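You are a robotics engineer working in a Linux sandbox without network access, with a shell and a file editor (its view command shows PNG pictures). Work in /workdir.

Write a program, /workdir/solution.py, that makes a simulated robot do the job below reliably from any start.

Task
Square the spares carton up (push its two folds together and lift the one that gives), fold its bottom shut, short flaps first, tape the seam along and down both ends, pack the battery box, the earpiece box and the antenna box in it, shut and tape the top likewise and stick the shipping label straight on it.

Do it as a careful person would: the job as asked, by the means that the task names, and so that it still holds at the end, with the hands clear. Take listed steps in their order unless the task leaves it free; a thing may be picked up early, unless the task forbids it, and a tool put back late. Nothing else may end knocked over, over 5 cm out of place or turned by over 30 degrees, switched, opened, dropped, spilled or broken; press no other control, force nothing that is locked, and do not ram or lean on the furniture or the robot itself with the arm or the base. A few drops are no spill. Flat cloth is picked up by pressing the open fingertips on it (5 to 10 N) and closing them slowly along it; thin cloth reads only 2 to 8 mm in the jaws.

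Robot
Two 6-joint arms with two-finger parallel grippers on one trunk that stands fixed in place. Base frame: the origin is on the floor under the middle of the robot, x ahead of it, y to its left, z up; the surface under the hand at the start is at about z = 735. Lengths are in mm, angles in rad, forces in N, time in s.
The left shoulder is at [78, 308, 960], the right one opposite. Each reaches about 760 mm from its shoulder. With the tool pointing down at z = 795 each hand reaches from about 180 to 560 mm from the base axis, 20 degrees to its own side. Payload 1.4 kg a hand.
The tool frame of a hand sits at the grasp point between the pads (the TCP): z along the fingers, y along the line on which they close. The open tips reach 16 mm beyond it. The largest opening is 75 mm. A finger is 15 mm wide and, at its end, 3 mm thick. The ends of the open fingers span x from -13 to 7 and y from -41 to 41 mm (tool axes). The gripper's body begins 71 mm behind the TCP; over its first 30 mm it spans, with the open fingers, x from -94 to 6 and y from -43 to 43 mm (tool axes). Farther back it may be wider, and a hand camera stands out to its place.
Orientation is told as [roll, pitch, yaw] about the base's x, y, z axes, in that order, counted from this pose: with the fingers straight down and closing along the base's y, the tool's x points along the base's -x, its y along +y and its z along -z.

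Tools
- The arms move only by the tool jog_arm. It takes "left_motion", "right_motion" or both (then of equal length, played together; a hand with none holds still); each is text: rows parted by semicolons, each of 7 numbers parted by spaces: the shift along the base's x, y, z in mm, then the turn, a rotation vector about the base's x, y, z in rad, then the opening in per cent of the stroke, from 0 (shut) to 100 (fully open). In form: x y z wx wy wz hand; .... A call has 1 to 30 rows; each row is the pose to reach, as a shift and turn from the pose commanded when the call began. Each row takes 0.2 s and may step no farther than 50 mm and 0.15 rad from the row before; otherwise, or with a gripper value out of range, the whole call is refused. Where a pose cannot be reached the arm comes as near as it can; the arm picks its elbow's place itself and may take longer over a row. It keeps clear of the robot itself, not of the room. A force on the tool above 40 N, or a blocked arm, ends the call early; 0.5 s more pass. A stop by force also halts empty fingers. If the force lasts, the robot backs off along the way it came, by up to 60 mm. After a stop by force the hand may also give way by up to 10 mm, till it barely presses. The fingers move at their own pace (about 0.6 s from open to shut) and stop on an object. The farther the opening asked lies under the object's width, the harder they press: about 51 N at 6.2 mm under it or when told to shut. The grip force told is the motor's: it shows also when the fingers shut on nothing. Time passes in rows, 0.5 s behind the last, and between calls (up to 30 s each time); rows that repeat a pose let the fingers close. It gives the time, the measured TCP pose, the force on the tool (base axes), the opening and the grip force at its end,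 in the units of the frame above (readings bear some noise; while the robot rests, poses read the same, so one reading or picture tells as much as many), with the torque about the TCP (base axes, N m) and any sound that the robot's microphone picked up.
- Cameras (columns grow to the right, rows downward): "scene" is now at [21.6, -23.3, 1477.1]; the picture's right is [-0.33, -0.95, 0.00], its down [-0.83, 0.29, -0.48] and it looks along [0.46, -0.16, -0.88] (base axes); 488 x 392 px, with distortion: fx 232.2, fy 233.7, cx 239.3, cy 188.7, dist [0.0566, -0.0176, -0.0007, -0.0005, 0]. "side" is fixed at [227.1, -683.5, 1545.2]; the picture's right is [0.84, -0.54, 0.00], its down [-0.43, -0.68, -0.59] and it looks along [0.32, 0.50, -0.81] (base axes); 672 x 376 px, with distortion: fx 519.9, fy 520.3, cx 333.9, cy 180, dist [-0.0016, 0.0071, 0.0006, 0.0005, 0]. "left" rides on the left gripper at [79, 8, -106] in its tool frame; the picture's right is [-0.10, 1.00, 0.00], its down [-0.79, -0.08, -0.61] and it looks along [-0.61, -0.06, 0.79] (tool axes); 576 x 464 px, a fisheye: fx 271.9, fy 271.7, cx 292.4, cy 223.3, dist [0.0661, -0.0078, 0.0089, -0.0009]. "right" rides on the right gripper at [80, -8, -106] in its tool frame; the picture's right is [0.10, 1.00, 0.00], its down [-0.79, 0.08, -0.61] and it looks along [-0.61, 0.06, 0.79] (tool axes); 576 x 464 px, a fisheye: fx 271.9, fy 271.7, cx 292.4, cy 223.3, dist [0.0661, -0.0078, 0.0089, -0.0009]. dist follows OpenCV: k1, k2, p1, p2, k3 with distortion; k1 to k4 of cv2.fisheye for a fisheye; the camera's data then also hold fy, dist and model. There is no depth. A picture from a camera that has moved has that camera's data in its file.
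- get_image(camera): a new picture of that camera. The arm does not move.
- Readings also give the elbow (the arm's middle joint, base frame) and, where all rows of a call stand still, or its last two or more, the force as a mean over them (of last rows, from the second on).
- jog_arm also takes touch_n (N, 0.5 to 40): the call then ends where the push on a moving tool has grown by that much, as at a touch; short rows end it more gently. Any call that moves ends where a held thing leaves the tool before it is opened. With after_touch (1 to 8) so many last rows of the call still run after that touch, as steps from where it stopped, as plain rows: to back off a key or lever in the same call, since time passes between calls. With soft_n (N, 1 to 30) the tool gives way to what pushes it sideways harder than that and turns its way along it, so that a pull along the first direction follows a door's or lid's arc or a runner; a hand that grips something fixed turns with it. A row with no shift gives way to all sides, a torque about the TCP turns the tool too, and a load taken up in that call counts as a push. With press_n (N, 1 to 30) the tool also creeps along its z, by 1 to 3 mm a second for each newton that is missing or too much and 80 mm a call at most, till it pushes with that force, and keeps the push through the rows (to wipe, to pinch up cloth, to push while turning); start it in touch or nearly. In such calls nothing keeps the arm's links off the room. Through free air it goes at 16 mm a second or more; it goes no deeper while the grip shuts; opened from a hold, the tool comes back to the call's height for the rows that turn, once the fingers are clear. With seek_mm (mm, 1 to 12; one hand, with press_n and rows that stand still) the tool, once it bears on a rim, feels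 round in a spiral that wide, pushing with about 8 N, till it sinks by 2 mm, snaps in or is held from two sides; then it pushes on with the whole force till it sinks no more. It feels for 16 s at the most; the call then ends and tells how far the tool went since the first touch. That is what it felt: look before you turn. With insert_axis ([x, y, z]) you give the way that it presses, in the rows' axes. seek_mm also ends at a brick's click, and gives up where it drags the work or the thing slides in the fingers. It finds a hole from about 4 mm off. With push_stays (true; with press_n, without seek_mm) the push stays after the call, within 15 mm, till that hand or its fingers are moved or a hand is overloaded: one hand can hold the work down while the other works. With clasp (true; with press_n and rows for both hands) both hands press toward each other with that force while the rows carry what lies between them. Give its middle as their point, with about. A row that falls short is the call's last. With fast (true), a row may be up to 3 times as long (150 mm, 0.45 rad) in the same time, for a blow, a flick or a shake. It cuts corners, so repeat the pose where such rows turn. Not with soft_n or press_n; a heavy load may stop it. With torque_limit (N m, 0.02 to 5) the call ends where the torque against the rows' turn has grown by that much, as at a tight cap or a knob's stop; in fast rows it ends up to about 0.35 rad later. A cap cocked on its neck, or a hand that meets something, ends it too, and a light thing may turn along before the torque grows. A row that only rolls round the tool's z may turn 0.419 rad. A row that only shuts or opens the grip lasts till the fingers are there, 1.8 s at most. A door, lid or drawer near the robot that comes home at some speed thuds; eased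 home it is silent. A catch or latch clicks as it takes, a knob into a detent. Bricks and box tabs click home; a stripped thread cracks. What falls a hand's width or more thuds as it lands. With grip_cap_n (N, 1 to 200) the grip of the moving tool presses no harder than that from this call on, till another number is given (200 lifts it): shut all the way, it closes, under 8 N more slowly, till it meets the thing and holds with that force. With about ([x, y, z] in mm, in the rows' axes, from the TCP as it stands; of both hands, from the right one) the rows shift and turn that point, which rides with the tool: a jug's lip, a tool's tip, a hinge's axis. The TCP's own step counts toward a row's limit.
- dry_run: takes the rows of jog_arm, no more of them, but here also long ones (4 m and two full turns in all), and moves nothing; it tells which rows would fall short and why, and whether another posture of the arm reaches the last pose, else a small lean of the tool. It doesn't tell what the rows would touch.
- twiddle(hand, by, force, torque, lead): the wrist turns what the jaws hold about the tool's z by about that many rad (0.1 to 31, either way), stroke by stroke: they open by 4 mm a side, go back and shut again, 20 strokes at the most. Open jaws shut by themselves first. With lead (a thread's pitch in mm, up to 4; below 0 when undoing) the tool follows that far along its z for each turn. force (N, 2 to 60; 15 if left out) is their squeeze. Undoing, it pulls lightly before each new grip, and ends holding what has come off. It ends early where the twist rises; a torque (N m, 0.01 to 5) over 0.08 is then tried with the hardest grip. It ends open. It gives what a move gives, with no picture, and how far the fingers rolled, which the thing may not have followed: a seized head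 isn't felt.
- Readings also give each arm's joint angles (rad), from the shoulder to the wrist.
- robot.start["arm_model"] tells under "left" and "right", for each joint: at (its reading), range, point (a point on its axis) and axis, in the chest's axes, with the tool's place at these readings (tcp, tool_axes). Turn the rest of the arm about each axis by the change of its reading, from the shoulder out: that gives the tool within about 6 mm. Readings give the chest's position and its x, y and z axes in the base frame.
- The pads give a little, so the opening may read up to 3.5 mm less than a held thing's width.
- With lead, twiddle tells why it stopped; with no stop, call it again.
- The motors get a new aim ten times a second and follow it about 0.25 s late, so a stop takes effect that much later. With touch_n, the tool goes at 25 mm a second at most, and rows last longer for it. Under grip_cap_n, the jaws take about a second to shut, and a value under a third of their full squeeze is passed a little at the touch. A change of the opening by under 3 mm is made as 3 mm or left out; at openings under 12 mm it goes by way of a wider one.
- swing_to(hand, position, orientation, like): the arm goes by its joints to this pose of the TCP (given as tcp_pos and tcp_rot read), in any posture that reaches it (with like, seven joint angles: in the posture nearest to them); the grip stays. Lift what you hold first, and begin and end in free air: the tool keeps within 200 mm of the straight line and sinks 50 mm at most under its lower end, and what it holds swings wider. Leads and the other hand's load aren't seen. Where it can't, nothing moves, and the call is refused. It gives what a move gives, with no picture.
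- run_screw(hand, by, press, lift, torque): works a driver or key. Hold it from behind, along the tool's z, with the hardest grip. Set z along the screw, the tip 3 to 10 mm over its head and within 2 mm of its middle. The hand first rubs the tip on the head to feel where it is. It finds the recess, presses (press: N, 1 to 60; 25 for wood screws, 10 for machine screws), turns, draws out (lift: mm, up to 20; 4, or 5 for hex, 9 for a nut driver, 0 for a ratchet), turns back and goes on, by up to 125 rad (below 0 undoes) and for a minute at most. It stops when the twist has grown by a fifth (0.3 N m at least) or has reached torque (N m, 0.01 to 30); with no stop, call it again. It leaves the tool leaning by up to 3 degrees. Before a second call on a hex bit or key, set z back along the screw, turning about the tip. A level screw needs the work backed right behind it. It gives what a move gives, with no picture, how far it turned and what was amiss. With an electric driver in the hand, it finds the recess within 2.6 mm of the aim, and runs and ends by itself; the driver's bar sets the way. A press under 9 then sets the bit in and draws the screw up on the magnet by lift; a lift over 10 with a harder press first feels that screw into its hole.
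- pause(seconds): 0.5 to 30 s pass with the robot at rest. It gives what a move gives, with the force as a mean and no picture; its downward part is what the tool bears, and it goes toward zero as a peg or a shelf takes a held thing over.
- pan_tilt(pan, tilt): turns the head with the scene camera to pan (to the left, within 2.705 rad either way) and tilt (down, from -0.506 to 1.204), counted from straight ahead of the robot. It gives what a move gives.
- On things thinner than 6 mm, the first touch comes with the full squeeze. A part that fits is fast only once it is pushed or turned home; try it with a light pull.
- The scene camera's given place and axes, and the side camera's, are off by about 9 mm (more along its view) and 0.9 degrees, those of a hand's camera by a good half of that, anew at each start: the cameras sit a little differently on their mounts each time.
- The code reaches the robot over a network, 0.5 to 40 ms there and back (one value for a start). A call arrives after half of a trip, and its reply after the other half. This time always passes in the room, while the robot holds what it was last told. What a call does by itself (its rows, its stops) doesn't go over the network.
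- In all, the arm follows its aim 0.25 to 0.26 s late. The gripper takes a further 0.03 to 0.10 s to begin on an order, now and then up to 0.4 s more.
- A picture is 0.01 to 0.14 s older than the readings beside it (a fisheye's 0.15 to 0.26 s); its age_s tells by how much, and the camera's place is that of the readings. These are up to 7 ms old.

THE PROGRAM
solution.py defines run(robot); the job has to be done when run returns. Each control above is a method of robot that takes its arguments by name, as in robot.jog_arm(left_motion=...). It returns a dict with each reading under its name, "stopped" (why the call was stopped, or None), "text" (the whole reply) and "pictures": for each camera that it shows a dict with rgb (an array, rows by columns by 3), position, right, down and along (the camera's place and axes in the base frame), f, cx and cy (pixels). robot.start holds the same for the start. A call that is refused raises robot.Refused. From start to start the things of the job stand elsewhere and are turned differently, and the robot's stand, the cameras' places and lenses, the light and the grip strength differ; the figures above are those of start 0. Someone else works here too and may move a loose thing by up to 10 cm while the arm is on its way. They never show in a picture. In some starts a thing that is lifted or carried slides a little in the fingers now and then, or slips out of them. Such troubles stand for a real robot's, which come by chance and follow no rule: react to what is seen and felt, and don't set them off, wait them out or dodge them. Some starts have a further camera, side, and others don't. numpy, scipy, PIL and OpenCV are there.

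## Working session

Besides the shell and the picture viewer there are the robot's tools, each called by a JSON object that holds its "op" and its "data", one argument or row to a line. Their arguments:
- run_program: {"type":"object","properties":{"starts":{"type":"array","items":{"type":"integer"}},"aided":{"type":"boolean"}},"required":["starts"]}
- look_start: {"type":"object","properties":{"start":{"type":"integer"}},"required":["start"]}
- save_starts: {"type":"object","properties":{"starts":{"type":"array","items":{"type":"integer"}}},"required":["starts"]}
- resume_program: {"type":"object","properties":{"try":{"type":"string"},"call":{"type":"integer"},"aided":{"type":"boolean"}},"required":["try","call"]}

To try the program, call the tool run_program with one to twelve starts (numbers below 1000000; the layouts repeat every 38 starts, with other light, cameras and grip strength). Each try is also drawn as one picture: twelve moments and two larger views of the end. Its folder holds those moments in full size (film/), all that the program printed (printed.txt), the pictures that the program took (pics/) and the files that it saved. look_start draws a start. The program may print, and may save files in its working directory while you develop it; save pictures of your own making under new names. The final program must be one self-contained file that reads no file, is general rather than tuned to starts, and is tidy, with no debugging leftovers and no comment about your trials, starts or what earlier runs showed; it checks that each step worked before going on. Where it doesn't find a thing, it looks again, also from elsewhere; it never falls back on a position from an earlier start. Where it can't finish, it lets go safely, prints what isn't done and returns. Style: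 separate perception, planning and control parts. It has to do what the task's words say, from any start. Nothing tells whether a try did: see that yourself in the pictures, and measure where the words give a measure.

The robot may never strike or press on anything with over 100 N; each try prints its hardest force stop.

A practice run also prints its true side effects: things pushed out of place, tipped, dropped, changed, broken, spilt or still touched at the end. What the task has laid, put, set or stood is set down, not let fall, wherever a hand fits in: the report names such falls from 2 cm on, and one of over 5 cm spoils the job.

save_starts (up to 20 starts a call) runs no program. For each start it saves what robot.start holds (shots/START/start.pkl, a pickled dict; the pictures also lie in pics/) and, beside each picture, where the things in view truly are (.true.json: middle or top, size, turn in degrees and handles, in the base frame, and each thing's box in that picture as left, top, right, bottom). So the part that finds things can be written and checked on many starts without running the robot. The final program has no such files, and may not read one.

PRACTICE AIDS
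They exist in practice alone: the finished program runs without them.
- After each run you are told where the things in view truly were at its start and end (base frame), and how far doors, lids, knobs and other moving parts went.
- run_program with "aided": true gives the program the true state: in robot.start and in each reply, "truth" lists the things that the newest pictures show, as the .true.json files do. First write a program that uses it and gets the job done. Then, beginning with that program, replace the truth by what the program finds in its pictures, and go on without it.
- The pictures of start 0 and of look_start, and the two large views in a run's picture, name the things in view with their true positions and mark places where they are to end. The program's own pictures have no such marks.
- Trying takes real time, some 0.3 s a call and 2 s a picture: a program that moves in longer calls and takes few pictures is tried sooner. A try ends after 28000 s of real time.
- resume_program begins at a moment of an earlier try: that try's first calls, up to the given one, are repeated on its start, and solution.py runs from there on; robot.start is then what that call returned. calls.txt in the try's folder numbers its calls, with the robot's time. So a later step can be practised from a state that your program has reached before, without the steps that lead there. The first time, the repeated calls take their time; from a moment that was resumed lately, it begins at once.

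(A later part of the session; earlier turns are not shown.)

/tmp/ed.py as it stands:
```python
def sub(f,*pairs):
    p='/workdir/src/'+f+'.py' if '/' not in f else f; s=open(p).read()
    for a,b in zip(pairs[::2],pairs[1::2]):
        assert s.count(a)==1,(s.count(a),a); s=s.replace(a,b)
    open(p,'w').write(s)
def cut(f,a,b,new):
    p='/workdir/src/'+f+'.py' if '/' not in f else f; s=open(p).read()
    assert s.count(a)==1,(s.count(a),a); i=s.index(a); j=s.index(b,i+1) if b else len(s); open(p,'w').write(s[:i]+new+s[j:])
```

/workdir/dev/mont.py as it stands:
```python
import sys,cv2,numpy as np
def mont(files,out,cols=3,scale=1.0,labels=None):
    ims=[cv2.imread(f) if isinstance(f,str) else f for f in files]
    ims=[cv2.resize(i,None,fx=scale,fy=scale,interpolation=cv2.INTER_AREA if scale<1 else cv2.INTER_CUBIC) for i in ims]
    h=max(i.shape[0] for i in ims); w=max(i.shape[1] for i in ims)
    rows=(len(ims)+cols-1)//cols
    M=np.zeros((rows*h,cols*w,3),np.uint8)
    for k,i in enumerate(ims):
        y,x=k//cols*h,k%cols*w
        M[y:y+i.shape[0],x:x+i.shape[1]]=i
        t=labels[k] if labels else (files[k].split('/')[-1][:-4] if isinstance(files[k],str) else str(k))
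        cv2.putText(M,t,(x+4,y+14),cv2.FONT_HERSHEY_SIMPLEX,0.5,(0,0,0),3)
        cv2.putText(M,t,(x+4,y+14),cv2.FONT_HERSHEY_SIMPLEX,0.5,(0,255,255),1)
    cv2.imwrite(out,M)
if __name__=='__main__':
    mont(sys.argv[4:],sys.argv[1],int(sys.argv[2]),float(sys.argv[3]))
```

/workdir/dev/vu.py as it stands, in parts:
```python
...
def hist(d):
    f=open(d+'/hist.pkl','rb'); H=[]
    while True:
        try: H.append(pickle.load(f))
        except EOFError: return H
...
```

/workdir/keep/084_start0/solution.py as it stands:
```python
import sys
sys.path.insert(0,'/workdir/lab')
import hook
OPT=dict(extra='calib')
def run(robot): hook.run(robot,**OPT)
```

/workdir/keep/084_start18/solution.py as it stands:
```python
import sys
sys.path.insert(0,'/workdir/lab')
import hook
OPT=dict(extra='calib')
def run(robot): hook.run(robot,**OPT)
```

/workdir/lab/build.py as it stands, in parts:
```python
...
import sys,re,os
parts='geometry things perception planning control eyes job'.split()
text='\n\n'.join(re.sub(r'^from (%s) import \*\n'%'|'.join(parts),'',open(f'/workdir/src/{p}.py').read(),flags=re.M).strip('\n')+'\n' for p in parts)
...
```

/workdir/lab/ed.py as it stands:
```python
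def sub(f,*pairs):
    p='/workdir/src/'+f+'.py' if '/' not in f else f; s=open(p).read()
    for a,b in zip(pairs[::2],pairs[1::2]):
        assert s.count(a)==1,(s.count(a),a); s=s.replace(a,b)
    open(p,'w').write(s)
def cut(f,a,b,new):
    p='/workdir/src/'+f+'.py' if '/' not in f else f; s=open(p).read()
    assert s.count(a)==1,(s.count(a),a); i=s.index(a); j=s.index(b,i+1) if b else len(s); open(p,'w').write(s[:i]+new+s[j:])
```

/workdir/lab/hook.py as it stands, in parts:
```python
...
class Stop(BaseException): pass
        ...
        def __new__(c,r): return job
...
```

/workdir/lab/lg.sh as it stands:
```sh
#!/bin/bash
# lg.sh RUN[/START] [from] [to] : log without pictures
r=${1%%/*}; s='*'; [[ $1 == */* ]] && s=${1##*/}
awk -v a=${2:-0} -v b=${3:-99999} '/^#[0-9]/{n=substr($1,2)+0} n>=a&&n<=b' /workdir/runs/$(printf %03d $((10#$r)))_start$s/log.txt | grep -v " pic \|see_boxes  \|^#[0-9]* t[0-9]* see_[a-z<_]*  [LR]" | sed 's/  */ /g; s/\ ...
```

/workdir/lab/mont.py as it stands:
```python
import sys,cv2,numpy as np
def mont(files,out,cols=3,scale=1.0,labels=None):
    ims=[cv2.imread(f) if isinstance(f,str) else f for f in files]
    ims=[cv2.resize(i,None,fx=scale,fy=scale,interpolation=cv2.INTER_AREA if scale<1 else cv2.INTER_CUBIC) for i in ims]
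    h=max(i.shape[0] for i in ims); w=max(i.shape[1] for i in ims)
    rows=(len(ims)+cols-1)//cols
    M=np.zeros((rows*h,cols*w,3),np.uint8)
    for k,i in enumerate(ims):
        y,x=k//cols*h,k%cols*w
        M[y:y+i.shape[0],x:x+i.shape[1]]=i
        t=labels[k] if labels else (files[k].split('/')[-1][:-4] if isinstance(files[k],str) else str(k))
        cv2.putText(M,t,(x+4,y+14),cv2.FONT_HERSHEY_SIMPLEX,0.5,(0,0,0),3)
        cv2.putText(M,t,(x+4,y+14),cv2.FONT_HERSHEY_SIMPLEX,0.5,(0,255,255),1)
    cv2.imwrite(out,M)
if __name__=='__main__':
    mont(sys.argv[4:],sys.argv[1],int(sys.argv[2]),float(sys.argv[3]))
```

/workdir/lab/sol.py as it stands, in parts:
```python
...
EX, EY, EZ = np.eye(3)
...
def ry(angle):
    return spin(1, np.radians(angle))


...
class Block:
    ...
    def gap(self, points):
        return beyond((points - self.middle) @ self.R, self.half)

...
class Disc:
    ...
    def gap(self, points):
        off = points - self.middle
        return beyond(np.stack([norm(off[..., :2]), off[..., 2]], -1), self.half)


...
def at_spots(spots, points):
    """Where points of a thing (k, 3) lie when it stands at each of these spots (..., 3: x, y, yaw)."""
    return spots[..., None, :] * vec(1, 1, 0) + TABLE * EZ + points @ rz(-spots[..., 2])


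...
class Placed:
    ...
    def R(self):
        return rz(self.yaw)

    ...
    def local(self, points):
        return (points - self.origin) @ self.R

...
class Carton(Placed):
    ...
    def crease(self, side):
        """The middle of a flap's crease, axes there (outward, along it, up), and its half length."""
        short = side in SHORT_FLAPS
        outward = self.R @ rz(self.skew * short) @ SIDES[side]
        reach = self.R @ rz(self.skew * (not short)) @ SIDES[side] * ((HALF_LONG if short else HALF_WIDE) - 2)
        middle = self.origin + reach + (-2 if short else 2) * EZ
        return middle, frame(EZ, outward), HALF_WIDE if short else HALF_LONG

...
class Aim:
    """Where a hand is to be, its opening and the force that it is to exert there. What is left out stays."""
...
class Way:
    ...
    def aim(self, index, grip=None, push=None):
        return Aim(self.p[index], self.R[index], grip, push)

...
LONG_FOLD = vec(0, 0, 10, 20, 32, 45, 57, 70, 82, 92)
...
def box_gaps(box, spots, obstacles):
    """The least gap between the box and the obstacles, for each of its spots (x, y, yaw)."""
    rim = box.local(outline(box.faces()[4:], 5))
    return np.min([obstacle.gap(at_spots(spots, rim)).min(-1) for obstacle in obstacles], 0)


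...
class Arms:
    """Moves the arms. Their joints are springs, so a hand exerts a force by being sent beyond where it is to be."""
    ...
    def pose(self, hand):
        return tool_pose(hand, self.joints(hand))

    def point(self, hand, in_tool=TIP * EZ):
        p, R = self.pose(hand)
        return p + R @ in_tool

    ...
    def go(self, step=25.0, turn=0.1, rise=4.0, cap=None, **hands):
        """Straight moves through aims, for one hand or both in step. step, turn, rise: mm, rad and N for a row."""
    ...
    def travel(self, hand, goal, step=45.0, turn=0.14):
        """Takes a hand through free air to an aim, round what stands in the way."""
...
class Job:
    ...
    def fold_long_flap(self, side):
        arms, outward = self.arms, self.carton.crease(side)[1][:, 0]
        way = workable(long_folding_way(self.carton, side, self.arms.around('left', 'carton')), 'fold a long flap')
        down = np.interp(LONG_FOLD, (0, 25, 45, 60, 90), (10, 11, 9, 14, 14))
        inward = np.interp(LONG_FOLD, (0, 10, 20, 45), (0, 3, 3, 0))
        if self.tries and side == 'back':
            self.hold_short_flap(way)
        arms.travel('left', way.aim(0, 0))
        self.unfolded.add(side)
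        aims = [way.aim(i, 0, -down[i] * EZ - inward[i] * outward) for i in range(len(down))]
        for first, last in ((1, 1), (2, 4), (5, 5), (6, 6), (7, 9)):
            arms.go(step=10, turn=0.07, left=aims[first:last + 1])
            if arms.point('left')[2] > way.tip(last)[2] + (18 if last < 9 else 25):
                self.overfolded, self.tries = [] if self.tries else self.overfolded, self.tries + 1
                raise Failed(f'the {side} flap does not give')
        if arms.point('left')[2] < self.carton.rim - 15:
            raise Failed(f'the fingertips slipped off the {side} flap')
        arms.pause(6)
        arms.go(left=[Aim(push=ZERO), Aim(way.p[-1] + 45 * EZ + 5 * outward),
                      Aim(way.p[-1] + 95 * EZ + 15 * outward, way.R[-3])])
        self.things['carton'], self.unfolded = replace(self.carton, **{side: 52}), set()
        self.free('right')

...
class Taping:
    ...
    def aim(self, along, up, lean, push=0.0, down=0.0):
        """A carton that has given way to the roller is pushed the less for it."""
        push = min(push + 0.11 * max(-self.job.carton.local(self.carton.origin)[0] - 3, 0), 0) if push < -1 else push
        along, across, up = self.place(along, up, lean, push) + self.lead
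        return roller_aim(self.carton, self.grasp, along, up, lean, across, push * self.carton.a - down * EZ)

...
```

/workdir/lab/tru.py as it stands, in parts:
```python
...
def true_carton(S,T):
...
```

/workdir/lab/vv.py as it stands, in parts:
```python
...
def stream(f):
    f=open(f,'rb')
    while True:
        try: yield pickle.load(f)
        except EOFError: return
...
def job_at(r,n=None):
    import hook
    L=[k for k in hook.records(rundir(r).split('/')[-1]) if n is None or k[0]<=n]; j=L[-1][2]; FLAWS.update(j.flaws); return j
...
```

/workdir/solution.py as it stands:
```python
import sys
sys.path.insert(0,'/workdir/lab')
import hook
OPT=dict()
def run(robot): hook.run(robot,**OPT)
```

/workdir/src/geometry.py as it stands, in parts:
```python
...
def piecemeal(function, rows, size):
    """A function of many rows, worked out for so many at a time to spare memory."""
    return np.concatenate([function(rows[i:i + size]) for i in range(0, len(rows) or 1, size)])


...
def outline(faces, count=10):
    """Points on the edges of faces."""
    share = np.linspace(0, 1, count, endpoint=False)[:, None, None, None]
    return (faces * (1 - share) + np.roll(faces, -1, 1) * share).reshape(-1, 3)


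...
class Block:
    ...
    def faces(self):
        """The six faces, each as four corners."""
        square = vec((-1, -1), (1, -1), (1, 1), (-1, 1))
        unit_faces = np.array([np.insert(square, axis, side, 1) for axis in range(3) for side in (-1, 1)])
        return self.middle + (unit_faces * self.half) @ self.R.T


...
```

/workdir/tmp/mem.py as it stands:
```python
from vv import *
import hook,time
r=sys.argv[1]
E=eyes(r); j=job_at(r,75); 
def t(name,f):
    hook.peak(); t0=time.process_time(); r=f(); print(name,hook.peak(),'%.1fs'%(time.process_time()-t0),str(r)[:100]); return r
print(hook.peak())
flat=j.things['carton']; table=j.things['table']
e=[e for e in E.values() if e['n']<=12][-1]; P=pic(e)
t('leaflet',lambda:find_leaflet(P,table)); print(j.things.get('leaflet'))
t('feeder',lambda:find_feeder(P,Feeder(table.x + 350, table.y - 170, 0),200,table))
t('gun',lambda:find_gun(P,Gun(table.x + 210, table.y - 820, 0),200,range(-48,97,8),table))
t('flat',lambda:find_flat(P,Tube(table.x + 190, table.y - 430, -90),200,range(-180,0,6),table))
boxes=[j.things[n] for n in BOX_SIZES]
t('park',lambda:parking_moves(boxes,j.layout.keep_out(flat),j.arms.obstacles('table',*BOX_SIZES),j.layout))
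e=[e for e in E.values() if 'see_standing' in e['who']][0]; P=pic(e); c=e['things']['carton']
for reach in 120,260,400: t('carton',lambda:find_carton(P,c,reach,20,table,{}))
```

```bash
cd /workdir && export OMP_NUM_THREADS=1 PYTHONPATH=$PYTHONPATH:lab:tmp && python3 - <<'E'
from ed import *
sub('planning','''    rim = box.local(outline(box.faces()[4:], 5))
    return np.min([obstacle.gap(at_spots(spots, rim)).min(-1) for obstacle in obstacles], 0)
''','''    def gaps(some):
        points = at_spots(some, box.local(outline(box.faces()[4:], 5)))
        return np.min([obstacle.gap(points).min(-1) for obstacle in obstacles], 0)

    return piecemeal(gaps, spots, 500)
''')
E
python3 lab/build.py; python3 tmp/mem.py 133/3033 | cut -c1-150; grep -h "MEM" runs/133_*/log.txt | grep "see_carton<see_standing" | sort -k2 -n -r | head -3; W=170 lab/lg.sh 133/34 255 292
```

```text
3085 lines; 0 long
unused globals: []
[100, 100]
leaflet [225, 114] 0.4s Leaflet(x=828.7516108109974, y=-207.20870009230396, yaw=19.71069401668932)
Leaflet(x=828.7516108109974, y=-207.20870009230396, yaw=19.71069401668932)
feeder [134, 134] 0.0s Feeder(x=738.7567063993315, y=147.95376258177498, yaw=9.158119878802404)
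gun [134, 134] 0.1s Gun(x=676.5646666267264, y=-543.306776852504, yaw=1.5666329363656293)
flat [135, 135] 0.1s Tube(x=522.7440772529181, y=-138.94471005058963, yaw=-90.6280012779017, angle=2.0)
park [194, 117] 3.0s [(Box(x=603.4401431960857, y=183.42164849280286, yaw=48.860309766624454, name='battery box', floor=7
carton [136, 136] 0.1s Carton(x=468.12304298812035, y=-133.3791459359823, yaw=-61.514066273422586, rim=920.0, skew=-2.60350
carton [141, 141] 0.1s Carton(x=468.12304298812035, y=-133.3791459359823, yaw=-61.514066273422586, rim=920.0, skew=-2.60350
carton [141, 141] 0.1s Carton(x=468.12304298812035, y=-133.3791459359823, yaw=-61.514066273422586, rim=920.0, skew=-2.60350
   MEM 346 129 see_carton<see_standing 410
   MEM 205 205 see_carton<see_standing 401
   MEM 205 205 see_carton<see_standing 401
#255 t502 fold_long_flap L[460 -105 1015] F[-4 8 10] | 482 -190 -41.0 B sk-2.3 LRFB 88 88 0 22
#256 t503 fold_long_flap L[446 -121 996] F[-3 1 9] | 484 -186 -41.0 B sk-2.3 LRFB 88 89 0 46
#257 t504 fold_long_flap L[433 -120 945] F[2 -3 8] | 484 -186 -42.0 B sk-2.1 LRFB 90 90 0 90
#258 t507 fold_long_flap L[436 -133 946] F[-4 3 12] 
#259 t514 fold_long_flap pause 
#260 t516 fold_long_flap L[450 -122 1048] F[2 -6 2] | 484 -186 -42.0 B sk-2.1 LRFB 88 89 0 53
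== 4 fold the bottom shut @260 t516 cpu60 real566
 SEE carton 484 -186 -41.1 B sk-4.5 LRFB 93 92 1 54 | true 482 -185 -42.0 B sk-2.1 LRFB 88 89 0 ?
#263 t525 fold_long_flap L[344 -214 1051] F[-1 2 1] | 484 -186 -42.0 B sk-2.1 LRFB 88 89 0 53
#264 t526 fold_long_flap L[338 -213 1020] F[-3 3 10] | 483 -187 -42.0 B sk-2.1 LRFB 88 89 -0 53
#265 t528 fold_long_flap L[369 -180 1011] F[-2 0 10] | 488 -182 -42.0 B sk-1.9 LRFB 88 89 24 53
#266 t529 fold_long_flap L[382 -165 992] F[3 -1 8] | 485 -185 -42.0 B sk-1.8 LRFB 89 89 47 53
#267 t530 fold_long_flap L[374 -159 962] F[2 -4 8] | 490 -179 -42.0 B sk-2.3 LRFB 89 89 60 53
#268 t533 fold_long_flap L[350 -110 848] F[2 -4 -1] | 528 -148 -56.0 B sk-1.1 LRFB 88 88 31 53
!! Trouble: the fingertips slipped off the front flap.
#269 t535 let_go L[350 -111 853] F[0 -1 0] | 530 -146 -57.0 B sk-1.1 LRFB 88 88 31 53
#270 t536 free L[332 -97 895] F[3 -3 0] 
#271 t538 free L[324 -91 966] F[0 1 -2] 
#272 t541 free L[327 375 1010] F[0 0 -1] | 529 -145 -57.0 B sk-1.1 LRFB ? 88 31 ?
== 4 fold the bottom shut @272 t541 cpu62 real585
 SEE carton 528 -146 -56.5 B sk-4.1 LRFB 93 92 32 54 | true 529 -145 -57.0 B sk-1.1 LRFB ? 88 31 ?
#274 t546 fold_long_flap L[392 -153 1048] F[1 0 2] | 530 -146 -57.0 B sk-1.1 LRFB 88 88 31 53
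#275 t547 fold_long_flap L[374 -130 940] F[1 -2 3] 
#276 t548 fold_long_flap L[406 -112 936] F[-9 2 1] | 547 -148 -63.0 B sk0.1 LRFB 88 87 33 52
#277 t549 fold_long_flap L[407 -113 939] F[-6 -1 2] | 550 -148 -62.0 B sk0.5 LRFB 88 87 34 52
#278 t550 fold_long_flap L[406 -109 930] F[-2 -4 7] | 548 -149 -62.0 B sk0.6 LRFB 88 87 37 52
#279 t552 fold_long_flap L[409 -110 921] F[-10 1 11] | 548 -149 -62.0 B sk0.6 LRFB 88 87 32 52
!! Trouble: the fingertips slipped off the front flap.
#280 t554 let_go L[406 -112 926] F[-1 2 0] 
#281 t555 free L[407 -78 959] F[1 -1 0] | 546 -148 -63.0 B sk0.6 LRFB 88 87 31 52
#282 t557 free L[405 -68 1034] F[-4 1 -2] 
#283 t559 free L[326 374 1010] F[2 -1 1] | 545 -149 -63.0 B sk0.6 LRFB ? 87 31 ?
== 4 fold the bottom shut @283 t559 cpu63 real604
 SEE carton 544 -149 -62.5 B sk-3.0 LRFB 93 92 32 54 | true 545 -149 -63.0 B sk0.6 LRFB ? 87 31 ?
#285 t564 fold_long_flap L[408 -143 1047] F[-5 4 -2] | 546 -148 -63.0 B sk0.6 LRFB 88 87 31 52
#286 t566 fold_long_flap L[395 -125 944] F[0 -1 1] 
#287 t567 fold_long_flap L[426 -113 949] F[-5 0 3] | 567 -150 -56.0 B sk0.6 LRFB 88 87 36 52
#288 t568 fold_long_flap L[430 -115 951] F[-8 1 3] | 572 -149 -54.0 B sk0.6 LRFB 88 87 37 52
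#289 t569 fold_long_flap L[421 -114 935] F[-6 -4 8] | 564 -151 -56.0 B sk0.5 LRFB 88 87 41 52
#290 t571 fold_long_flap L[424 -119 930] F[-8 1 14] | 564 -151 -56.0 B sk0.5 LRFB 88 87 32 52
!! Trouble: the fingertips slipped off the front flap.
== END @290 t571 cpu65 real620
```

```bash
cd /workdir && cat src/control.py; cat lab/flaps3.py
```

```text
from planning import *

# ======================================================================================================================
# Control
# ======================================================================================================================

STIFFNESS = 1000 * vec(80, 80, 80, 10, 10, 10)          # of the joints, in N mm for one rad
MOST_BEND = 0.4                                         # a joint that lags by more counts as blocked
RESTS = {'left': (vec(330, 380, 1000), vec(200, 560, 1000)), 'right': (vec(300, -540, 1000), vec(130, -640, 1000))}


class Load:
    """In tool axes: the point that a hand pushes with, and the balance point, weight and balls of what it holds."""

    def __init__(self, point=ZERO, balance=ZERO, weight=0.0, balls=None):
        self.point, self.balance, self.weight, self.balls = point, balance, weight, balls

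    def wrench(self, R, push):
        lift = self.weight * EZ
        return np.r_[push + lift, np.cross(R @ self.point, push) + np.cross(R @ self.balance, lift)]


class Arms:
    """Moves the arms. Their joints are springs, so a hand exerts a force by being sent beyond where it is to be."""

    def __init__(self, robot):
        self.robot, self.state = robot, robot.start
        self.things, self.sounds, self.unsure = {}, '', set(HANDS)
        self.sent, self.aims, self.loads = {}, {}, dict.fromkeys(HANDS, Load())
        for hand in HANDS:
            self.accept(hand, min(100.0, self.width(hand) / STROKE))

    def accept(self, hand, grip):
        """Takes the place where a hand is for the place where it was sent."""
        self.sent[hand], self.aims[hand] = self.reading(hand), Aim(*self.pose(hand), grip, ZERO)

    def reading(self, hand):
        turn = Rotation.from_euler('xyz', self.state[hand + '_tcp_rot']).as_matrix()
        return vec(*self.state[hand + '_tcp_pos']), turn @ DOWN

    def pose(self, hand):
        return tool_pose(hand, self.joints(hand))

    def point(self, hand, in_tool=TIP * EZ):
        p, R = self.pose(hand)
        return p + R @ in_tool

    def joints(self, hand):
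        return true_joints(hand, *self.reading(hand))

    def width(self, hand):
        return self.state[hand + '_width']

    def force(self, hand):
        """What the hand exerts, by how far its joints are bent."""
        joints, R, load = self.joints(hand), self.pose(hand)[1], self.loads[hand]
        levers = jacobian(hand, joints).T
        torques = STIFFNESS * (true_joints(hand, *self.sent[hand]) - joints) - levers @ load.wrench(R, ZERO)
        levers = levers[:, :3] + np.cross(levers[:, 3:], R @ load.point)
        trust = vec(1, 1, 1, 6, 6, 6)
        return np.linalg.lstsq(levers * trust[:, None], torques * trust, rcond=None)[0]

    def tool(self, hand, grip=None):
        return tool_balls(self.width(hand) / STROKE if grip is None else grip, self.loads[hand].balls)

    def balls(self, hands, extra):
        covers = [arm_balls(hand, self.joints(hand), self.tool(hand)) for hand in hands]
        middles, radii = (np.concatenate(part) for part in zip(*covers))
        return Balls(middles, radii + extra * np.where(radii > 30, 1.5, 1))

    def obstacles(self, *without):
        return [block for name, thing in self.things.items() if name not in without for block in thing.blocks()]

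    def around(self, hand, *without):
        """What a hand that works alone has to keep clear of."""
        return self.obstacles(*without) + [self.balls([OTHER[hand]], 15)]

    def command(self, hand, aim):
        """The pose to send for an aim."""
        joints, margin = solve(hand, aim.p, aim.R)
        if margin < -0.12:
            raise Failed(f'the {hand} hand cannot reach {aim.p.round()}')
        bends = jacobian(hand, joints).T @ self.loads[hand].wrench(aim.R, aim.push) / STIFFNESS
        joints = joints + bends / max(1, np.abs(bends).max() / MOST_BEND)
        motors = np.clip(joints - FLAWS[hand].angles, LOWEST + vec(0, 0, 0.25, 0, 0, 0) + 0.01, HIGHEST - 0.01)
        p, R = tool_pose(hand, motors)
        return p - FLAWS[hand].shift, R

    def call(self, control, **arguments):
        try:
            self.state = getattr(self.robot, control)(**arguments)
        except self.robot.Refused as refusal:
            raise Failed(f'{control} was refused: {refusal}') from refusal
        self.sounds += f" {self.state.get('heard', '')}"

    def pause(self, seconds):
        self.call('pause', seconds=seconds)

    def play(self, aims, **options):
        """Plays lists of aims of equal length, one list for a hand."""
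        rows = [{hand: (self.command(hand, aim), aim) for hand, aim in zip(aims, now)} for now in zip(*aims.values())]
        while rows:
            rows = list(self.bridged(rows))
            rows = rows[self.send(rows[:30], options):]

    def bridged(self, rows):
        """The rows, with more between them where a step would be too long."""
        last = self.sent
        for row in rows:
            parts = 1 + int(max(max(norm(p - last[hand][0]) / 48, norm(rotvec(R @ last[hand][1].T)) / 0.145)
                                for hand, ((p, R), _) in row.items()))
            for part in range(1, parts + 1):
                yield {hand: (between(last[hand], pose, part / parts), aim) for hand, (pose, aim) in row.items()}
            last = {hand: pose for hand, (pose, _) in row.items()}

    def send(self, rows, options):
        """Plays rows and tells how many are done with. A hold that is lost on the way is for the caller to check.

        After a stop, a hand counts as sent to where it was; so does an idle hand that sags then.
        """
        def text(hand, pose, aim):
            p, R = self.sent[hand]
            return ' '.join(f'{number:.4f}' for number in (*pose[0] - p, *rotvec(pose[1] @ R.T), aim.grip))

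        motions = {hand + '_motion': '; '.join(text(hand, *row[hand]) for row in rows) for hand in rows[0]}
        idle = {hand: self.reading(hand) for hand in HANDS if hand not in rows[0]}
        self.call('jog_arm', **motions, **options)
        short = next((f'{key}: {value}' for key, value in self.state.items() if 'out of reach' in key), None)
        trouble = self.state['stopped'] or short
        if not trouble:
            for hand, (pose, aim) in rows[-1].items():
                self.sent[hand], self.aims[hand] = pose, aim
            return len(rows)
        number = re.search(r'row (\d+)', trouble)
        done = int(number[1]) if number else 1
        for hand, (_, aim) in rows[done - 1].items():
            self.accept(hand, aim.grip)
        self.sent.update({hand: was for hand, was in idle.items() if norm(self.reading(hand)[0] - was[0]) > 4})
        self.unsure.update(HANDS)
        if 'left the tool' in trouble:
            return max(done - 1, 1)
        lack = re.search(r'short by ([\d.]+) mm and ([\d.]+) rad', trouble)
        if lack and float(lack[1]) < 8 and float(lack[2]) < 0.12:
            return done
        raise Stopped(f'a move ended early: {trouble}')

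    def go(self, step=25.0, turn=0.1, rise=4.0, cap=None, **hands):
        """Straight moves through aims, for one hand or both in step. step, turn, rise: mm, rad and N for a row."""
        ways = {hand: [way] if isinstance(way, Aim) else list(way) for hand, way in hands.items()}
        rows = {hand: [self.aims[hand]] for hand in ways}
        for i in range(max(map(len, ways.values()))):
            legs = {hand: (rows[hand][-1], way[:i + 1][-1].after(rows[hand][-1])) for hand, way in ways.items()}
            count = 1 + int(0.999 * max(max(norm(b.p - a.p) / step, norm(rotvec(b.R @ a.R.T)) / turn,
                                            norm(b.push - a.push) / rise) for a, b in legs.values()))
            for hand, (a, b) in legs.items():
                rows[hand] += [Aim(*between((a.p, a.R), (b.p, b.R), share), b.grip, a.push + (b.push - a.push) * share)
                               for share in np.arange(1, count + 1) / count]
        self.play({hand: aims[1:] for hand, aims in rows.items()}, **({'grip_cap_n': cap} if cap else {}))

    def jaws(self, hand, *grips, cap=None):
        self.go(cap=cap, **{hand: [Aim(grip=grip) for grip in grips]})

    def travel(self, hand, goal, step=45.0, turn=0.14):
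        """Takes a hand through free air to an aim, round what stands in the way."""
        last = self.aims[hand]
        goal = replace(goal.after(last), push=ZERO)
        self.command(hand, goal)
        way = route(hand, solve(hand, last.p, last.R)[0], solve(hand, goal.p, goal.R)[0],
                    self.tool(hand, max(last.grip, goal.grip)), self.around(hand))
        if way is None:
            raise Failed(f'the {hand} arm has no free way to {goal.p.round()}')
        fine = np.vstack([np.linspace(a, b, 60) for a, b in zip(way, way[1:])])
        p, R = tool_pose(hand, fine)
        lengths = np.maximum(norm(np.diff(p, axis=0)) / step, norm(np.diff(R.reshape(-1, 9), axis=0)) / 1.414 / turn)
        passed = np.r_[0, np.cumsum(lengths)]
        marks = np.linspace(0, passed[-1], int(passed[-1]) + 2)[1:]
        joints = np.column_stack([np.interp(marks, passed, angles) for angles in fine.T])
        self.play({hand: [Aim(*tool_pose(hand, row), goal.grip, ZERO) for row in joints]})

    def rest(self, hands=HANDS, wide=False):
        """Takes the hands out of the head camera's view, the one with more room first."""
        def room_of(hand):
            return clearance(hand, self.joints(hand), self.tool(hand), self.obstacles())

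        for hand in sorted(hands, key=room_of, reverse=True):
            goal = Aim(RESTS[hand][wide], attitude(20, 0))
            if norm(self.aims[hand].p - goal.p) > 1:
                self.travel(hand, goal)
            if hand in self.unsure:
                p, R = self.command(hand, self.aims[hand])
                self.call('swing_to', hand=hand, position=p.tolist(), like=list(self.state[hand + '_joint angles']),
                          orientation=Rotation.from_matrix(R @ DOWN).as_euler('xyz').tolist())
                self.sent[hand] = p, R
                self.unsure.remove(hand)

    def at_rest(self, hand):
        return min(norm(self.aims[hand].p - rest) for rest in RESTS[hand]) < 10

    def relax(self):
        """Ends the push of both hands, where they have got to."""
        busy = {hand: Aim(*self.pose(hand), push=ZERO) for hand in HANDS if not self.at_rest(hand)}
        if busy:
            self.go(**busy)

    def release(self, hand):
        """Opens a hand where it is, unless it is shut on nothing."""
        if self.width(hand) > 1:
            aim = replace(self.aims[hand], grip=np.clip(self.width(hand) / STROKE + 15, 60, 100))
            self.send([{hand: (self.sent[hand], aim)}] * 3, {'grip_cap_n': 200})

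    def draw_back(self, hand):
        """Draws a hand back and up as far as it can reach."""
        self.loads[hand] = Load()
        for choices in (((45, 10), (30, 0)), ((15, 60), (15, 30))):
            aim = self.aims[hand]
            goals = [aim.p - back * aim.R[:, 2] + up * EZ for back, up in choices]
            goals = [p for p in goals if ease(hand, p[None, None], aim.R[None, None], self.tool(hand), [])[0] > 0]
            if goals:
                self.go(step=15, **{hand: Aim(goals[0])})
"""flaps3.py RUN...: tip's distance from the crease in the overfold"""
from vv import *
rows=[]
for r in sys.argv[1:]:
  for d in sorted(glob.glob('/workdir/runs/%03d_start*'%int(r))):
    rr=r+'/'+d.split('start')[1]
    try: j=job_at(rr)
    except Exception: continue
    A=Arms.__new__(Arms); Ks=[]
    for n,f,kw,st,who in stream(d+'/hist.pkl'):
        if f in('get_image','pan_tilt') or not st.get('truth'): continue
        K=true_carton(S,{x['name']:x for x in st['truth']})
        if not isinstance(K,Carton): continue
        if 'flap' not in who: Ks=[]
        Ks.append((K,st))
        if f=='pause' and who.startswith('overfold_flap') and len(Ks)>3:
            side='left' if K.left>K.right else 'right'; o=[]
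            for k,s in (Ks[-3],Ks[-2],Ks[-1]):
                A.state=s; m,R,_=k.crease(side); t=(A.point('right')-m)@R
                o+=[getattr(k,side),np.hypot(t[0],t[2]),t[2],(k.origin-Ks[0][0].origin)@R[:,0]]
            z=A.pose('right')[1][:,2]@R
            rows.append((('B' if K.rim>900 else 'U')+side[0],rr,n,round(np.degrees(np.arccos(-z[2]))),round(heading(z)),round(t[1]),np.array(o)))
for key in ('Br','Bl','Ur','Ul'):
    L=sorted((x for x in rows if x[0]==key),key=lambda x:-x[-1][9])
    if not L: continue
    M=np.array([x[-1] for x in L])
    print(key,len(L),'angle r z slide x3: mean',M.mean(0).round().astype(int),'sd',M.std(0).round().astype(int))
    for x in L[:8 if key=='Br' else 3]: print('   ',*x[1:-1],x[-1].round().astype(int))
```

```bash
cd /workdir && sed -n 1,40p src/things.py; grep -n "class Carton" -A75 src/things.py; cat lab/extras.py | head -80
```

```text
from geometry import *

# ======================================================================================================================
# The things of the job
# ======================================================================================================================

TABLE = 735.0
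HALF_LONG, HALF_WIDE, FLAP = 123.5, 88.5, 85.0          # the carton's outside
RIM_BOTTOM_UP, RIM_UPRIGHT = 920.0, 836.0               # height of the upper flaps' creases
SIDES = {'left': -EX, 'right': EX, 'front': -EY, 'back': EY}
SHORT_FLAPS, LONG_FLAPS = ('right', 'left'), ('back', 'front')
BOX_SIZES = {'battery box': (90, 52, 28), 'earpiece box': (70, 50, 32), 'antenna box': (120, 34, 26)}
BOX_SIDES = {'battery box': -1, 'earpiece box': 1, 'antenna box': 0}            # where they go, across the carton
LABEL_LONG, LABEL_WIDE, FEEDER_TOP = 114.0, 76.0, 810.0


def sheet(corner, one_way, other_way):
    return np.array([corner, corner + one_way, corner + one_way + other_way, corner + other_way])


def at_spots(spots, points):
    """Where points of a thing (k, 3) lie when it stands at each of these spots (..., 3: x, y, yaw)."""
    return spots[..., None, :] * vec(1, 1, 0) + TABLE * EZ + points @ rz(-spots[..., 2])


@dataclass(frozen=True)
class Placed:
    """A thing's place on the table. Its own axes are a (along it), b (across it) and z."""
    x: float
    y: float
    yaw: float

    @property
    def xy(self):
        return vec(self.x, self.y)

    @property
    def spot(self):
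        return vec(self.x, self.y, self.yaw)

201:class Carton(Placed):
202-    """The carton as it stands, placed by the middle of its rim, with the angles of its upper flaps.
203-
204-    A flap stands up at 0 and lies flat at 90. The skew turns the short walls out of square.
205-    """
206-    rim: float = RIM_BOTTOM_UP
207-    skew: float = 0.0
208-    left: float = 0.0
209-    right: float = 0.0
210-    front: float = 0.0
211-    back: float = 0.0
212-
213-    @property
214-    def origin(self):
215-        return vec(self.x, self.y, self.rim)
216-
217-    @property
218-    def play(self):
219-        """About how far it may be out of square: a taped bottom or folded flaps hold it."""
220-        return 4.0 if self.rim == RIM_BOTTOM_UP and self.left + self.right < 120 else 0.5
221-
222-    def crease(self, side):
223-        """The middle of a flap's crease, axes there (outward, along it, up), and its half length."""
224-        short = side in SHORT_FLAPS
225-        outward = self.R @ rz(self.skew * short) @ SIDES[side]
226-        reach = self.R @ rz(self.skew * (not short)) @ SIDES[side] * ((HALF_LONG if short else HALF_WIDE) - 2)
227-        middle = self.origin + reach + (-2 if short else 2) * EZ
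228-        return middle, frame(EZ, outward), HALF_WIDE if short else HALF_LONG
229-
230-    def wall(self, side):
231-        middle, R, half = self.crease(side)
232-        height = middle[2] - TABLE
233-        return Block(middle - height / 2 * EZ, R, (2, half, height / 2))
234-
235-    def flap(self, side):
236-        middle, R, half = self.crease(side)
237-        R = R @ ry(-getattr(self, side))
238-        return Block(middle + R[:, 2] * FLAP / 2, R, (2, half - 4, FLAP / 2))
239-
240-    def blocks(self, without=()):
241-        return [part(side) for side in SIDES if side not in without for part in (self.wall, self.flap)]
242-
243-    def body(self):
244-        """The carton up to its rim, as one block."""
245-        height = self.rim + 4 - TABLE
246-        return self.block((0, 0, 4 - height / 2), (HALF_LONG, HALF_WIDE, height / 2))
247-
248-    def faces(self):
249-        return np.array([block.faces()[1] for block in self.blocks()] + [self.body().faces()[4]])
250-
251-    def shut(self):
252-        return replace(self, left=90, right=90, front=90, back=90)
from tru import *
PICS=False
def patch(S,spy,job,log):
    fr=S.find_roller
    def find_roller(picture,expected,axes):
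        seen=fr(picture,expected,axes); K=true_carton(S,spy.T)
        if isinstance(K,S.Carton): log('   ROLLER read',K.local(expected),'seen',None if seen is None else K.local(seen),'true',*(gun_pose(S,spy.T,K) or []))
        return seen
    S.find_roller=find_roller
    ts=S.taped_share
    def ts2(*a):
        r=ts(*a); log('   TAPED',a[2],r); return r
    S.taped_share=ts2
    ins=S.is_inside
    def ins2(P,K,name):
        r=ins(P,K,name); t=spy.T.get(name); l=t and K.local(np.array(t['centre'])); true=bool(t and (abs(l[:2])<[115,85]).all())
        log('   INSIDE' if r==true else '!! INSIDE WRONG',name,r,l,t and (round(S.wrapped(t['yaw']-K.yaw,180)),t['tilt'])); return r
    S.is_inside=ins2
    fit=S.fit_arm
    def fit2(h,views,flat):
        r=fit(h,views,flat)
        if r: log('   FLAW',h,len(views),np.degrees(r[0].angles),r[0].shift,r[1][0])
        return r
    S.fit_arm=fit2
    move=S.Taping.move
    def move2(s,*a,**k):
        r=move(s,*a,**k)
        if PICS: job.eyes.picture()
        K=true_carton(S,spy.T); g=gun_pose(S,spy.T,K if isinstance(K,S.Carton) else s.carton)
        log('      aim',np.array(a[-1]),'read',s.roller().round(),'F',(s.arms.force('right')@s.carton.R).round(),'true',*([x.round() for x in g] if g else []),r); return r
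    S.Taping.move=move2
def fine(S,spy,log,who,cam=None):
    """split the go calls of a Job method into one call an aim"""
    import sys
    go=S.Arms.go
    def go2(s,step=25.0,turn=0.1,rise=4.0,cap=None,**hands):
        if sys._getframe(1).f_code.co_name not in who: return go(s,step,turn,rise,cap,**hands)
        ways={h:[w] if isinstance(w,S.Aim) else list(w) for h,w in hands.items()}
        for i in range(max(map(len,ways.values()))):
            go(s,step,turn,rise,cap,**{h:w[min(i,len(w)-1)] for h,w in ways.items()})
            if cam: spy.job.eyes.picture() if cam=='scene' else spy.job.eyes.hand_picture(cam)
    S.Arms.go=go2
def calib(S,spy,job,log):
    """survey, then touches on the flat carton"""
    job.survey(); A=job.arms; flat=job.carton
    for h in S.HANDS:
        out=[]; sg=S.TOWARD_MIDDLE[h]
        for tilt,hd,roll in((0,0,0),(20,0,90*sg),(35,-85*sg,0),(40,0,0),(55,-30*sg,0),(55,-50*sg,80*sg),(30,-40*sg,-90*sg)):
            R=S.attitude(tilt,hd,roll)
            for l in (0,60,120,-60):
                tip=flat.at(85-sg*(130-l),-30*(l!=0),10)
                if S.way_through(h,[S.tip_aim(tip+35*S.EZ,R),S.tip_aim(tip,R)],S.SHUT_HAND,S.lowered(job.around(h,'carton'),8)).score>0.1: break
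            else: continue
            try:
                A.loads[h]=S.FINGERTIPS; A.travel(h,S.tip_aim(tip+35*S.EZ,R,0)); A.go(step=10,**{h:[S.tip_aim(tip,R),S.Aim(push=-5*S.EZ),S.Aim()]})
                p,R0=A.reading(h); out.append('t%d %.0f(%.0f)'%(tilt,A.point(h)[2]-735,(p+16*R0[:,2])[2]-735))
                A.go(**{h:S.tip_aim(tip+35*S.EZ,R,0,S.ZERO)})
            except S.Failed as e: log(e)
        print(h[0],*out); A.rest([h])
def ends(S,spy,job,log):
    K=job.see_carton((job.carton.shut(),{}))
    for h,sg in(('right',1),('left',-1)):
        w=S.looking_way(h,K.at(sg*124,0,-25),sg*K.a,job.around(h)); log(w.score)
        job.arms.travel(h,w.aim(0,100)); job.eyes.hand_picture(h); job.arms.rest([h])
def bodymap(S,spy,job,log):
    import numpy as np, pickle
    arms=job.arms; rnd=np.random.default_rng(1); out=[]
    arms.travel('right',S.Aim(S.RESTS['right'][0],S.attitude(20,0)))
    arms.travel('left',S.Aim(S.vec(380,100,950),S.attitude(20,0)))
    R=S.attitude(*rnd.uniform((0,-90,-180),(75,90,180),(60000,3)).T)
    p=rnd.uniform((200,-150,750),(420,300,950),(60000,3))
    q,m=S.solve('left',p,R); ok=m>0.15
    p,R,q=p[ok],R[ok],q[ok]
    mid,rad=S.arm_balls('left',q,S.tool_balls(100)); g=(S.PLATFORM.gap(mid)-rad)[:,4:]
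    gm=g.min(-1); which=g.argmin(-1)+4
    q2,m2=S.solve('left',p+50*S.EX,R)
    sel=np.flatnonzero((gm>-6)&(gm<22)&(m2>0.1))
    picks=[]
    for w in set(which[sel]): picks+=list(sel[which[sel]==w][:200 if w==14 else 25])
    p0,R0=arms.sent['left']
```

```bash
cd /workdir && export OMP_NUM_THREADS=1 PYTHONPATH=$PYTHONPATH:lab:tmp && cat > lab/longs.py <<'E'
"""longs.py RUN...: tip against the long flap at each leg"""
from vv import *
rows=[]
for r in sys.argv[1:]:
  for d in sorted(glob.glob('/workdir/runs/%03d_start*'%int(r))):
    rr=r+'/'+d.split('start')[1]
    try: j=job_at(rr)
    except Exception: continue
    A=Arms.__new__(Arms); Ks=[]
    def flush():
        if len(Ks)<6: return
        K=Ks[5][0]; K0=Ks[0][0]; side='front' if K0.back>30 else 'back'; o=[]
        for k,s,n in Ks[1:6]:
            A.state=s; m,R,_=k.crease(side); a=getattr(k,side); Rf=R@ry(-a); t=(A.point('left')-m)@Rf; z=A.pose('left')[1][:,2]@Rf
            o.append([a,t[2],t[0],t[1],np.degrees(np.arctan2(z[0],-z[2])),(k.origin-K0.origin)@R[:,0]])
        rows.append((('B' if K.rim>900 else 'U')+side[0],rr,Ks[0][2],np.array(o)))
    for n,f,kw,st,who in stream(d+'/hist.pkl'):
        if not who.startswith('fold_long_flap<'): 
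            if not who.startswith('hold_short'): flush(); Ks=[]
            continue
        if f in('get_image','pan_tilt') or not st.get('truth'): continue
        K=true_carton(S,{x['name']:x for x in st['truth']})
        if isinstance(K,Carton): Ks.append((K,st,n))
    flush()
fm=lambda M:' | '.join(' '.join('%3d'%round(v) for v in row) for row in M)
print('angle along out place finger slide')
for key in ('Bb','Bf','Ub','Uf'):
    L=sorted((x for x in rows if x[0]==key and x[-1][:,0].min()>-50 and x[-1][0,0]<15),key=lambda x:x[-1][4,0])
    if not L: continue
    M=np.array([x[-1] for x in L])
    print(key,len(L)); print('%14s'%'mean',fm(M.mean(0))); print('%14s'%'sd',fm(M.std(0)))
    for x in L[:4]+sorted(L,key=lambda x:x[-1][3,2])[:3]+sorted(L,key=lambda x:-x[-1][4,1])[:2]: print('%9s %4d'%x[1:-1],fm(x[-1]))
E
python3 lab/longs.py $(seq 110 133)
```

```text
angle along out place finger slide
Bb 36
          mean  -1  78  28  61  62   1 |  26  69  19  61  36  -4 |  53  58  13  62   7   1 |  90  43   2  73 -43  -1 |  90  58  -1  62 -86  -1
            sd   0   2   2   6   3   1 |   7   4   2   6   9   3 |  11   7   4   5  15   3 |   2   3   2   6   3   2 |   0   3   2   9   7   2
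  113/128  186  -1  82  29  63  62   1 |  17  75  23  63  46  -6 |  40  67  20  63  23   1 |  90  44   5  74 -44   2 |  90  58   1  66 -89   2
  113/129  208  -1  78  31  59  72   0 |  22  68  23  59  49  -5 |  47  59  18  59  23   1 |  90  41  -1  72 -35  -3 |  90  55  -3  66 -71  -3
  113/130  187  -1  78  25  64  62   2 |  21  71  18  64  42  -5 |  46  64  13  63  15   1 |  90  42   2  76 -43  -2 |  90  59  -2  61 -89  -2
  113/134  212  -1  75  28  71  60   0 |  22  68  19  72  39  -6 |  48  60  12  72  11   1 |  90  42   0  85 -44  -1 |  90  54  -3  80 -88  -1
  116/158  180  -1  76  32  54  61   1 |  26  65  22  54  34  -6 |  62  54   9  54  -6   5 |  90  42  -1  66 -46   1 |  90  59  -4  51 -88   1
  113/129  208  -1  78  31  59  72   0 |  22  68  23  59  49  -5 |  47  59  18  59  23   1 |  90  41  -1  72 -35  -3 |  90  55  -3  66 -71  -3
  113/140  197  -1  77  28  53  60   1 |  27  68  17  54  33  -3 |  62  59   6  55  -7   6 |  90  47  -1  65 -46   1 |  90  61  -3  53 -88   1
   133/34  253  -1  76  25  64  61   0 |  22  70  16  64  39  -4 |  46  63  11  64  13   1 |  90  48   0  77 -43   0 |  90  64  -5  65 -88   0
  113/139  197  -1  83  29  64  63   1 |  28  73  20  65  34  -3 |  65  54  13  67  -8   4 |  90  46   6  75 -42   2 |  90  63   2  62 -88   2
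Bf 36
          mean   0  76  24 -70  62   2 |  24  69  15 -69  39  -6 |  44  62  10 -70  17  -3 |  81  44   1 -80 -31  -5 |  86  52  -2 -73 -79  -8
            sd   0   2   2   7   4   1 |   5   3   2   7   8   1 |   9   6   3   6  13   2 |   9   5   2   8  12   3 |  16  32   7  14  16  12
   133/34  263   0  72  26 -77  59   1 |  24  63  16 -77  35  -6 |  47  56   9 -78  10  -1 |  60  32  -2 -87  -9  -9 |  31 -99 -33 -132 -42 -58
  116/154  215   0  73  24 -68  60   2 |  30  63  13 -66  28  -5 |  52  55   6 -70   3  -2 |  62  40  -4 -75 -13  -8 |  33   4 -10 -67 -29 -30
  113/128  196   0  77  24 -68  59   2 |  21  71  15 -68  39  -6 |  45  62  11 -69  14  -2 |  60  38   1 -76 -11 -10 |  36 -45 -23 -88 -41 -47
  113/129  218   0  73  21 -71  60   2 |  25  66  11 -71  33  -7 |  44  63   6 -71  14  -2 |  78  37  -1 -86 -31 -11 |  90  40  -3 -82 -88 -12
  116/154  215   0  73  24 -68  60   2 |  30  63  13 -66  28  -5 |  52  55   6 -70   3  -2 |  62  40  -4 -75 -13  -8 |  33   4 -10 -67 -29 -30
   133/34  263   0  72  26 -77  59   1 |  24  63  16 -77  35  -6 |  47  56   9 -78  10  -1 |  60  32  -2 -87  -9  -9 |  31 -99 -33 -132 -42 -58
 133/3033  203   0  77  21 -70  63   2 |  23  70  13 -69  40  -7 |  45  63   9 -69  17  -1 |  76  51  -2 -72 -25   4 |  90  64   1 -66 -90   1
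 133/3029  230  -1  76  25 -66  62   5 |  31  66  11 -65  27  -3 |  53  58   6 -67   3  -1 |  90  51   1 -77 -45  -3 |  90  66  -1 -63 -90  -3
  116/158  190   0  75  21 -62  65   3 |  19  69  12 -62  47  -7 |  32  67  10 -62  35  -5 |  90  50  -1 -74 -40  -3 |  90  66  -3 -61 -71  -3
Ub 32
          mean  -2  78  29  64  62   0 |  36  63  18  63  24   0 |  56  54  11  66   2   0 |  90  40   2  80 -45   0 |  90  55  -1  72 -87   0
            sd   1   2   2   8   4   0 |  11   6   2   8  15   0 |  12   9   4   8  17   0 |   2   3   2   8   4   0 |   0   2   2   8   5   0
  113/129  441  -2  74  31  61  61   0 |  36  60  18  60  24   0 |  58  51   9  61  -2   0 |  90  35  -1  83 -48   0 |  90  50  -4  76 -88   0
  113/130  427  -3  80  27  58  69   0 |  27  70  18  57  40   0 |  51  62  13  57  13   0 |  90  44   2  72 -41   0 |  90  58  -2  64 -88   0
  113/135  461  -1  80  31  64  72   0 |  20  71  22  63  53   0 |  40  65  18  62  33   0 |  90  40   2  77 -38   0 |  90  59  -2  71 -90   0
  113/139  430  -2  82  26  69  63   0 |  42  68  18  68  18   0 |  65  48  11  72  -8   0 |  90  42   5  82 -44   0 |  90  58   3  73 -88   0
  113/129  441  -2  74  31  61  61   0 |  36  60  18  60  24   0 |  58  51   9  61  -2   0 |  90  35  -1  83 -48   0 |  90  50  -4  76 -88   0
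  116/158  422   0  74  33  54  58   0 |  47  55  16  53   7   0 |  64  42   8  58 -11   0 |  90  39  -1  73 -50   0 |  90  54  -3  61 -89   0
 133/3027  432  -1  76  28  74  61   0 |  33  64  18  74  27   0 |  60  53   8  74  -4   0 |  90  39   0  88 -45   0 |  90  54  -3  81 -88   0
   133/28  446  -4  81  27  59  74   0 |  14  76  20  61  60   0 |  22  74  19  63  53   0 |  90  46   3  74 -36  -1 |  90  59  -2  69 -74  -1
 116/1038  468   0  78  27  62  59   0 |  52  57  15  61   2   0 |  65  46   9  67 -11   0 |  90  43   4  76 -48   0 |  90  59   2  66 -89   0
Uf 32
          mean  -2  77  22 -72  64   0 |  33  66  13 -72  29   0 |  54  58   7 -73   6   0 |  80  46   2 -85 -30   0 |  90  64   0 -80 -84   0
            sd   1   2   3   8   3   0 |   7   4   3   8  10   0 |   8   6   3   8  11   0 |   7   3   1  10   9   1 |   0   4   2   9  10   1
  113/129  451  -3  77  17 -81  62   0 |  23  71  10 -81  38   0 |  40  68   8 -81  20   0 |  90  52   1 -101 -47   0 |  90  65  -2 -95 -90   0
  113/130  437  -3  76  25 -73  62   0 |  40  60  13 -71  17  -1 |  62  48   3 -77  -7  -1 |  72  46   1 -80 -22  -1 |  90  53   0 -91 -60  -1
  113/135  471  -3  79  26 -71  71   0 |  26  70  17 -70  43   0 |  49  61  13 -69  18   0 |  71  49   1 -73 -17  -1 |  90  64  -2 -74 -90  -1
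  113/139  440  -2  81  27 -75  68   0 |  34  67  18 -74  32   0 |  58  56  12 -73   6   0 |  72  47   4 -79 -16   0 |  90  64   4 -76 -91   0
  116/149  434  -2  76  21 -72  61   0 |  38  65  10 -70  19   0 |  61  52   2 -74  -7   0 |  68  51  -1 -76 -17   0 |  90  58   0 -87 -61   0
 133/3027  442  -3  76  21 -72  64   0 |  28  66  13 -74  34   0 |  48  61   8 -72  13   0 |  79  42   0 -88 -28   0 |  90  68  -2 -81 -91   0
  116/156  446  -2  77  23 -78  65   0 |  31  68  13 -78  33   0 |  57  59   8 -77   4   0 |  70  51   0 -82 -16   0 |  90  62  -1 -87 -70   0
 133/3029  476  -3  78  19 -73  65   0 |  27  70  11 -73  36   0 |  47  65   8 -73  15   0 |  80  43   1 -89 -27   0 |  90  70   0 -81 -91   0
  116/158  432  -2  73  18 -74  60   0 |  35  64   7 -73  22   0 |  53  57   2 -73   3   0 |  88  49   0 -90 -42   0 |  90  69  -2 -80 -91   0
```

```bash
cd /workdir && export OMP_NUM_THREADS=1 PYTHONPATH=$PYTHONPATH:lab:tmp && python3 - <<'E'
from ed import *
sub('job','''        arms.travel('left', way.aim(0, 0))
        self.unfolded.add(side)
        aims = [way.aim(i, 0, -down[i] * EZ - inward[i] * outward) for i in range(len(down))]
        for first, last in ((1, 1), (2, 4), (5, 5), (6, 6), (7, 9)):
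            arms.go(step=10, turn=0.07, left=aims[first:last + 1])
''','''        first = 1 + np.abs(LONG_FOLD[1:] - getattr(self.carton, side)).argmin()
        arms.travel('left', Aim(way.p[first] + 25 * EZ, way.R[first], 0))
        self.unfolded.add(side)
        aims = [way.aim(i, 0, -down[i] * EZ - inward[i] * outward) for i in range(len(down))]
        for last in sorted({first, 4, 5, 6, 9}):
            arms.go(step=10, turn=0.07, left=aims[first:last + 1])
            first = last + 1
''')
E
python3 lab/build.py dev upto=4 "resume=('133_start34',272)"
```

```text
3087 lines; 0 long
unused globals: []
```

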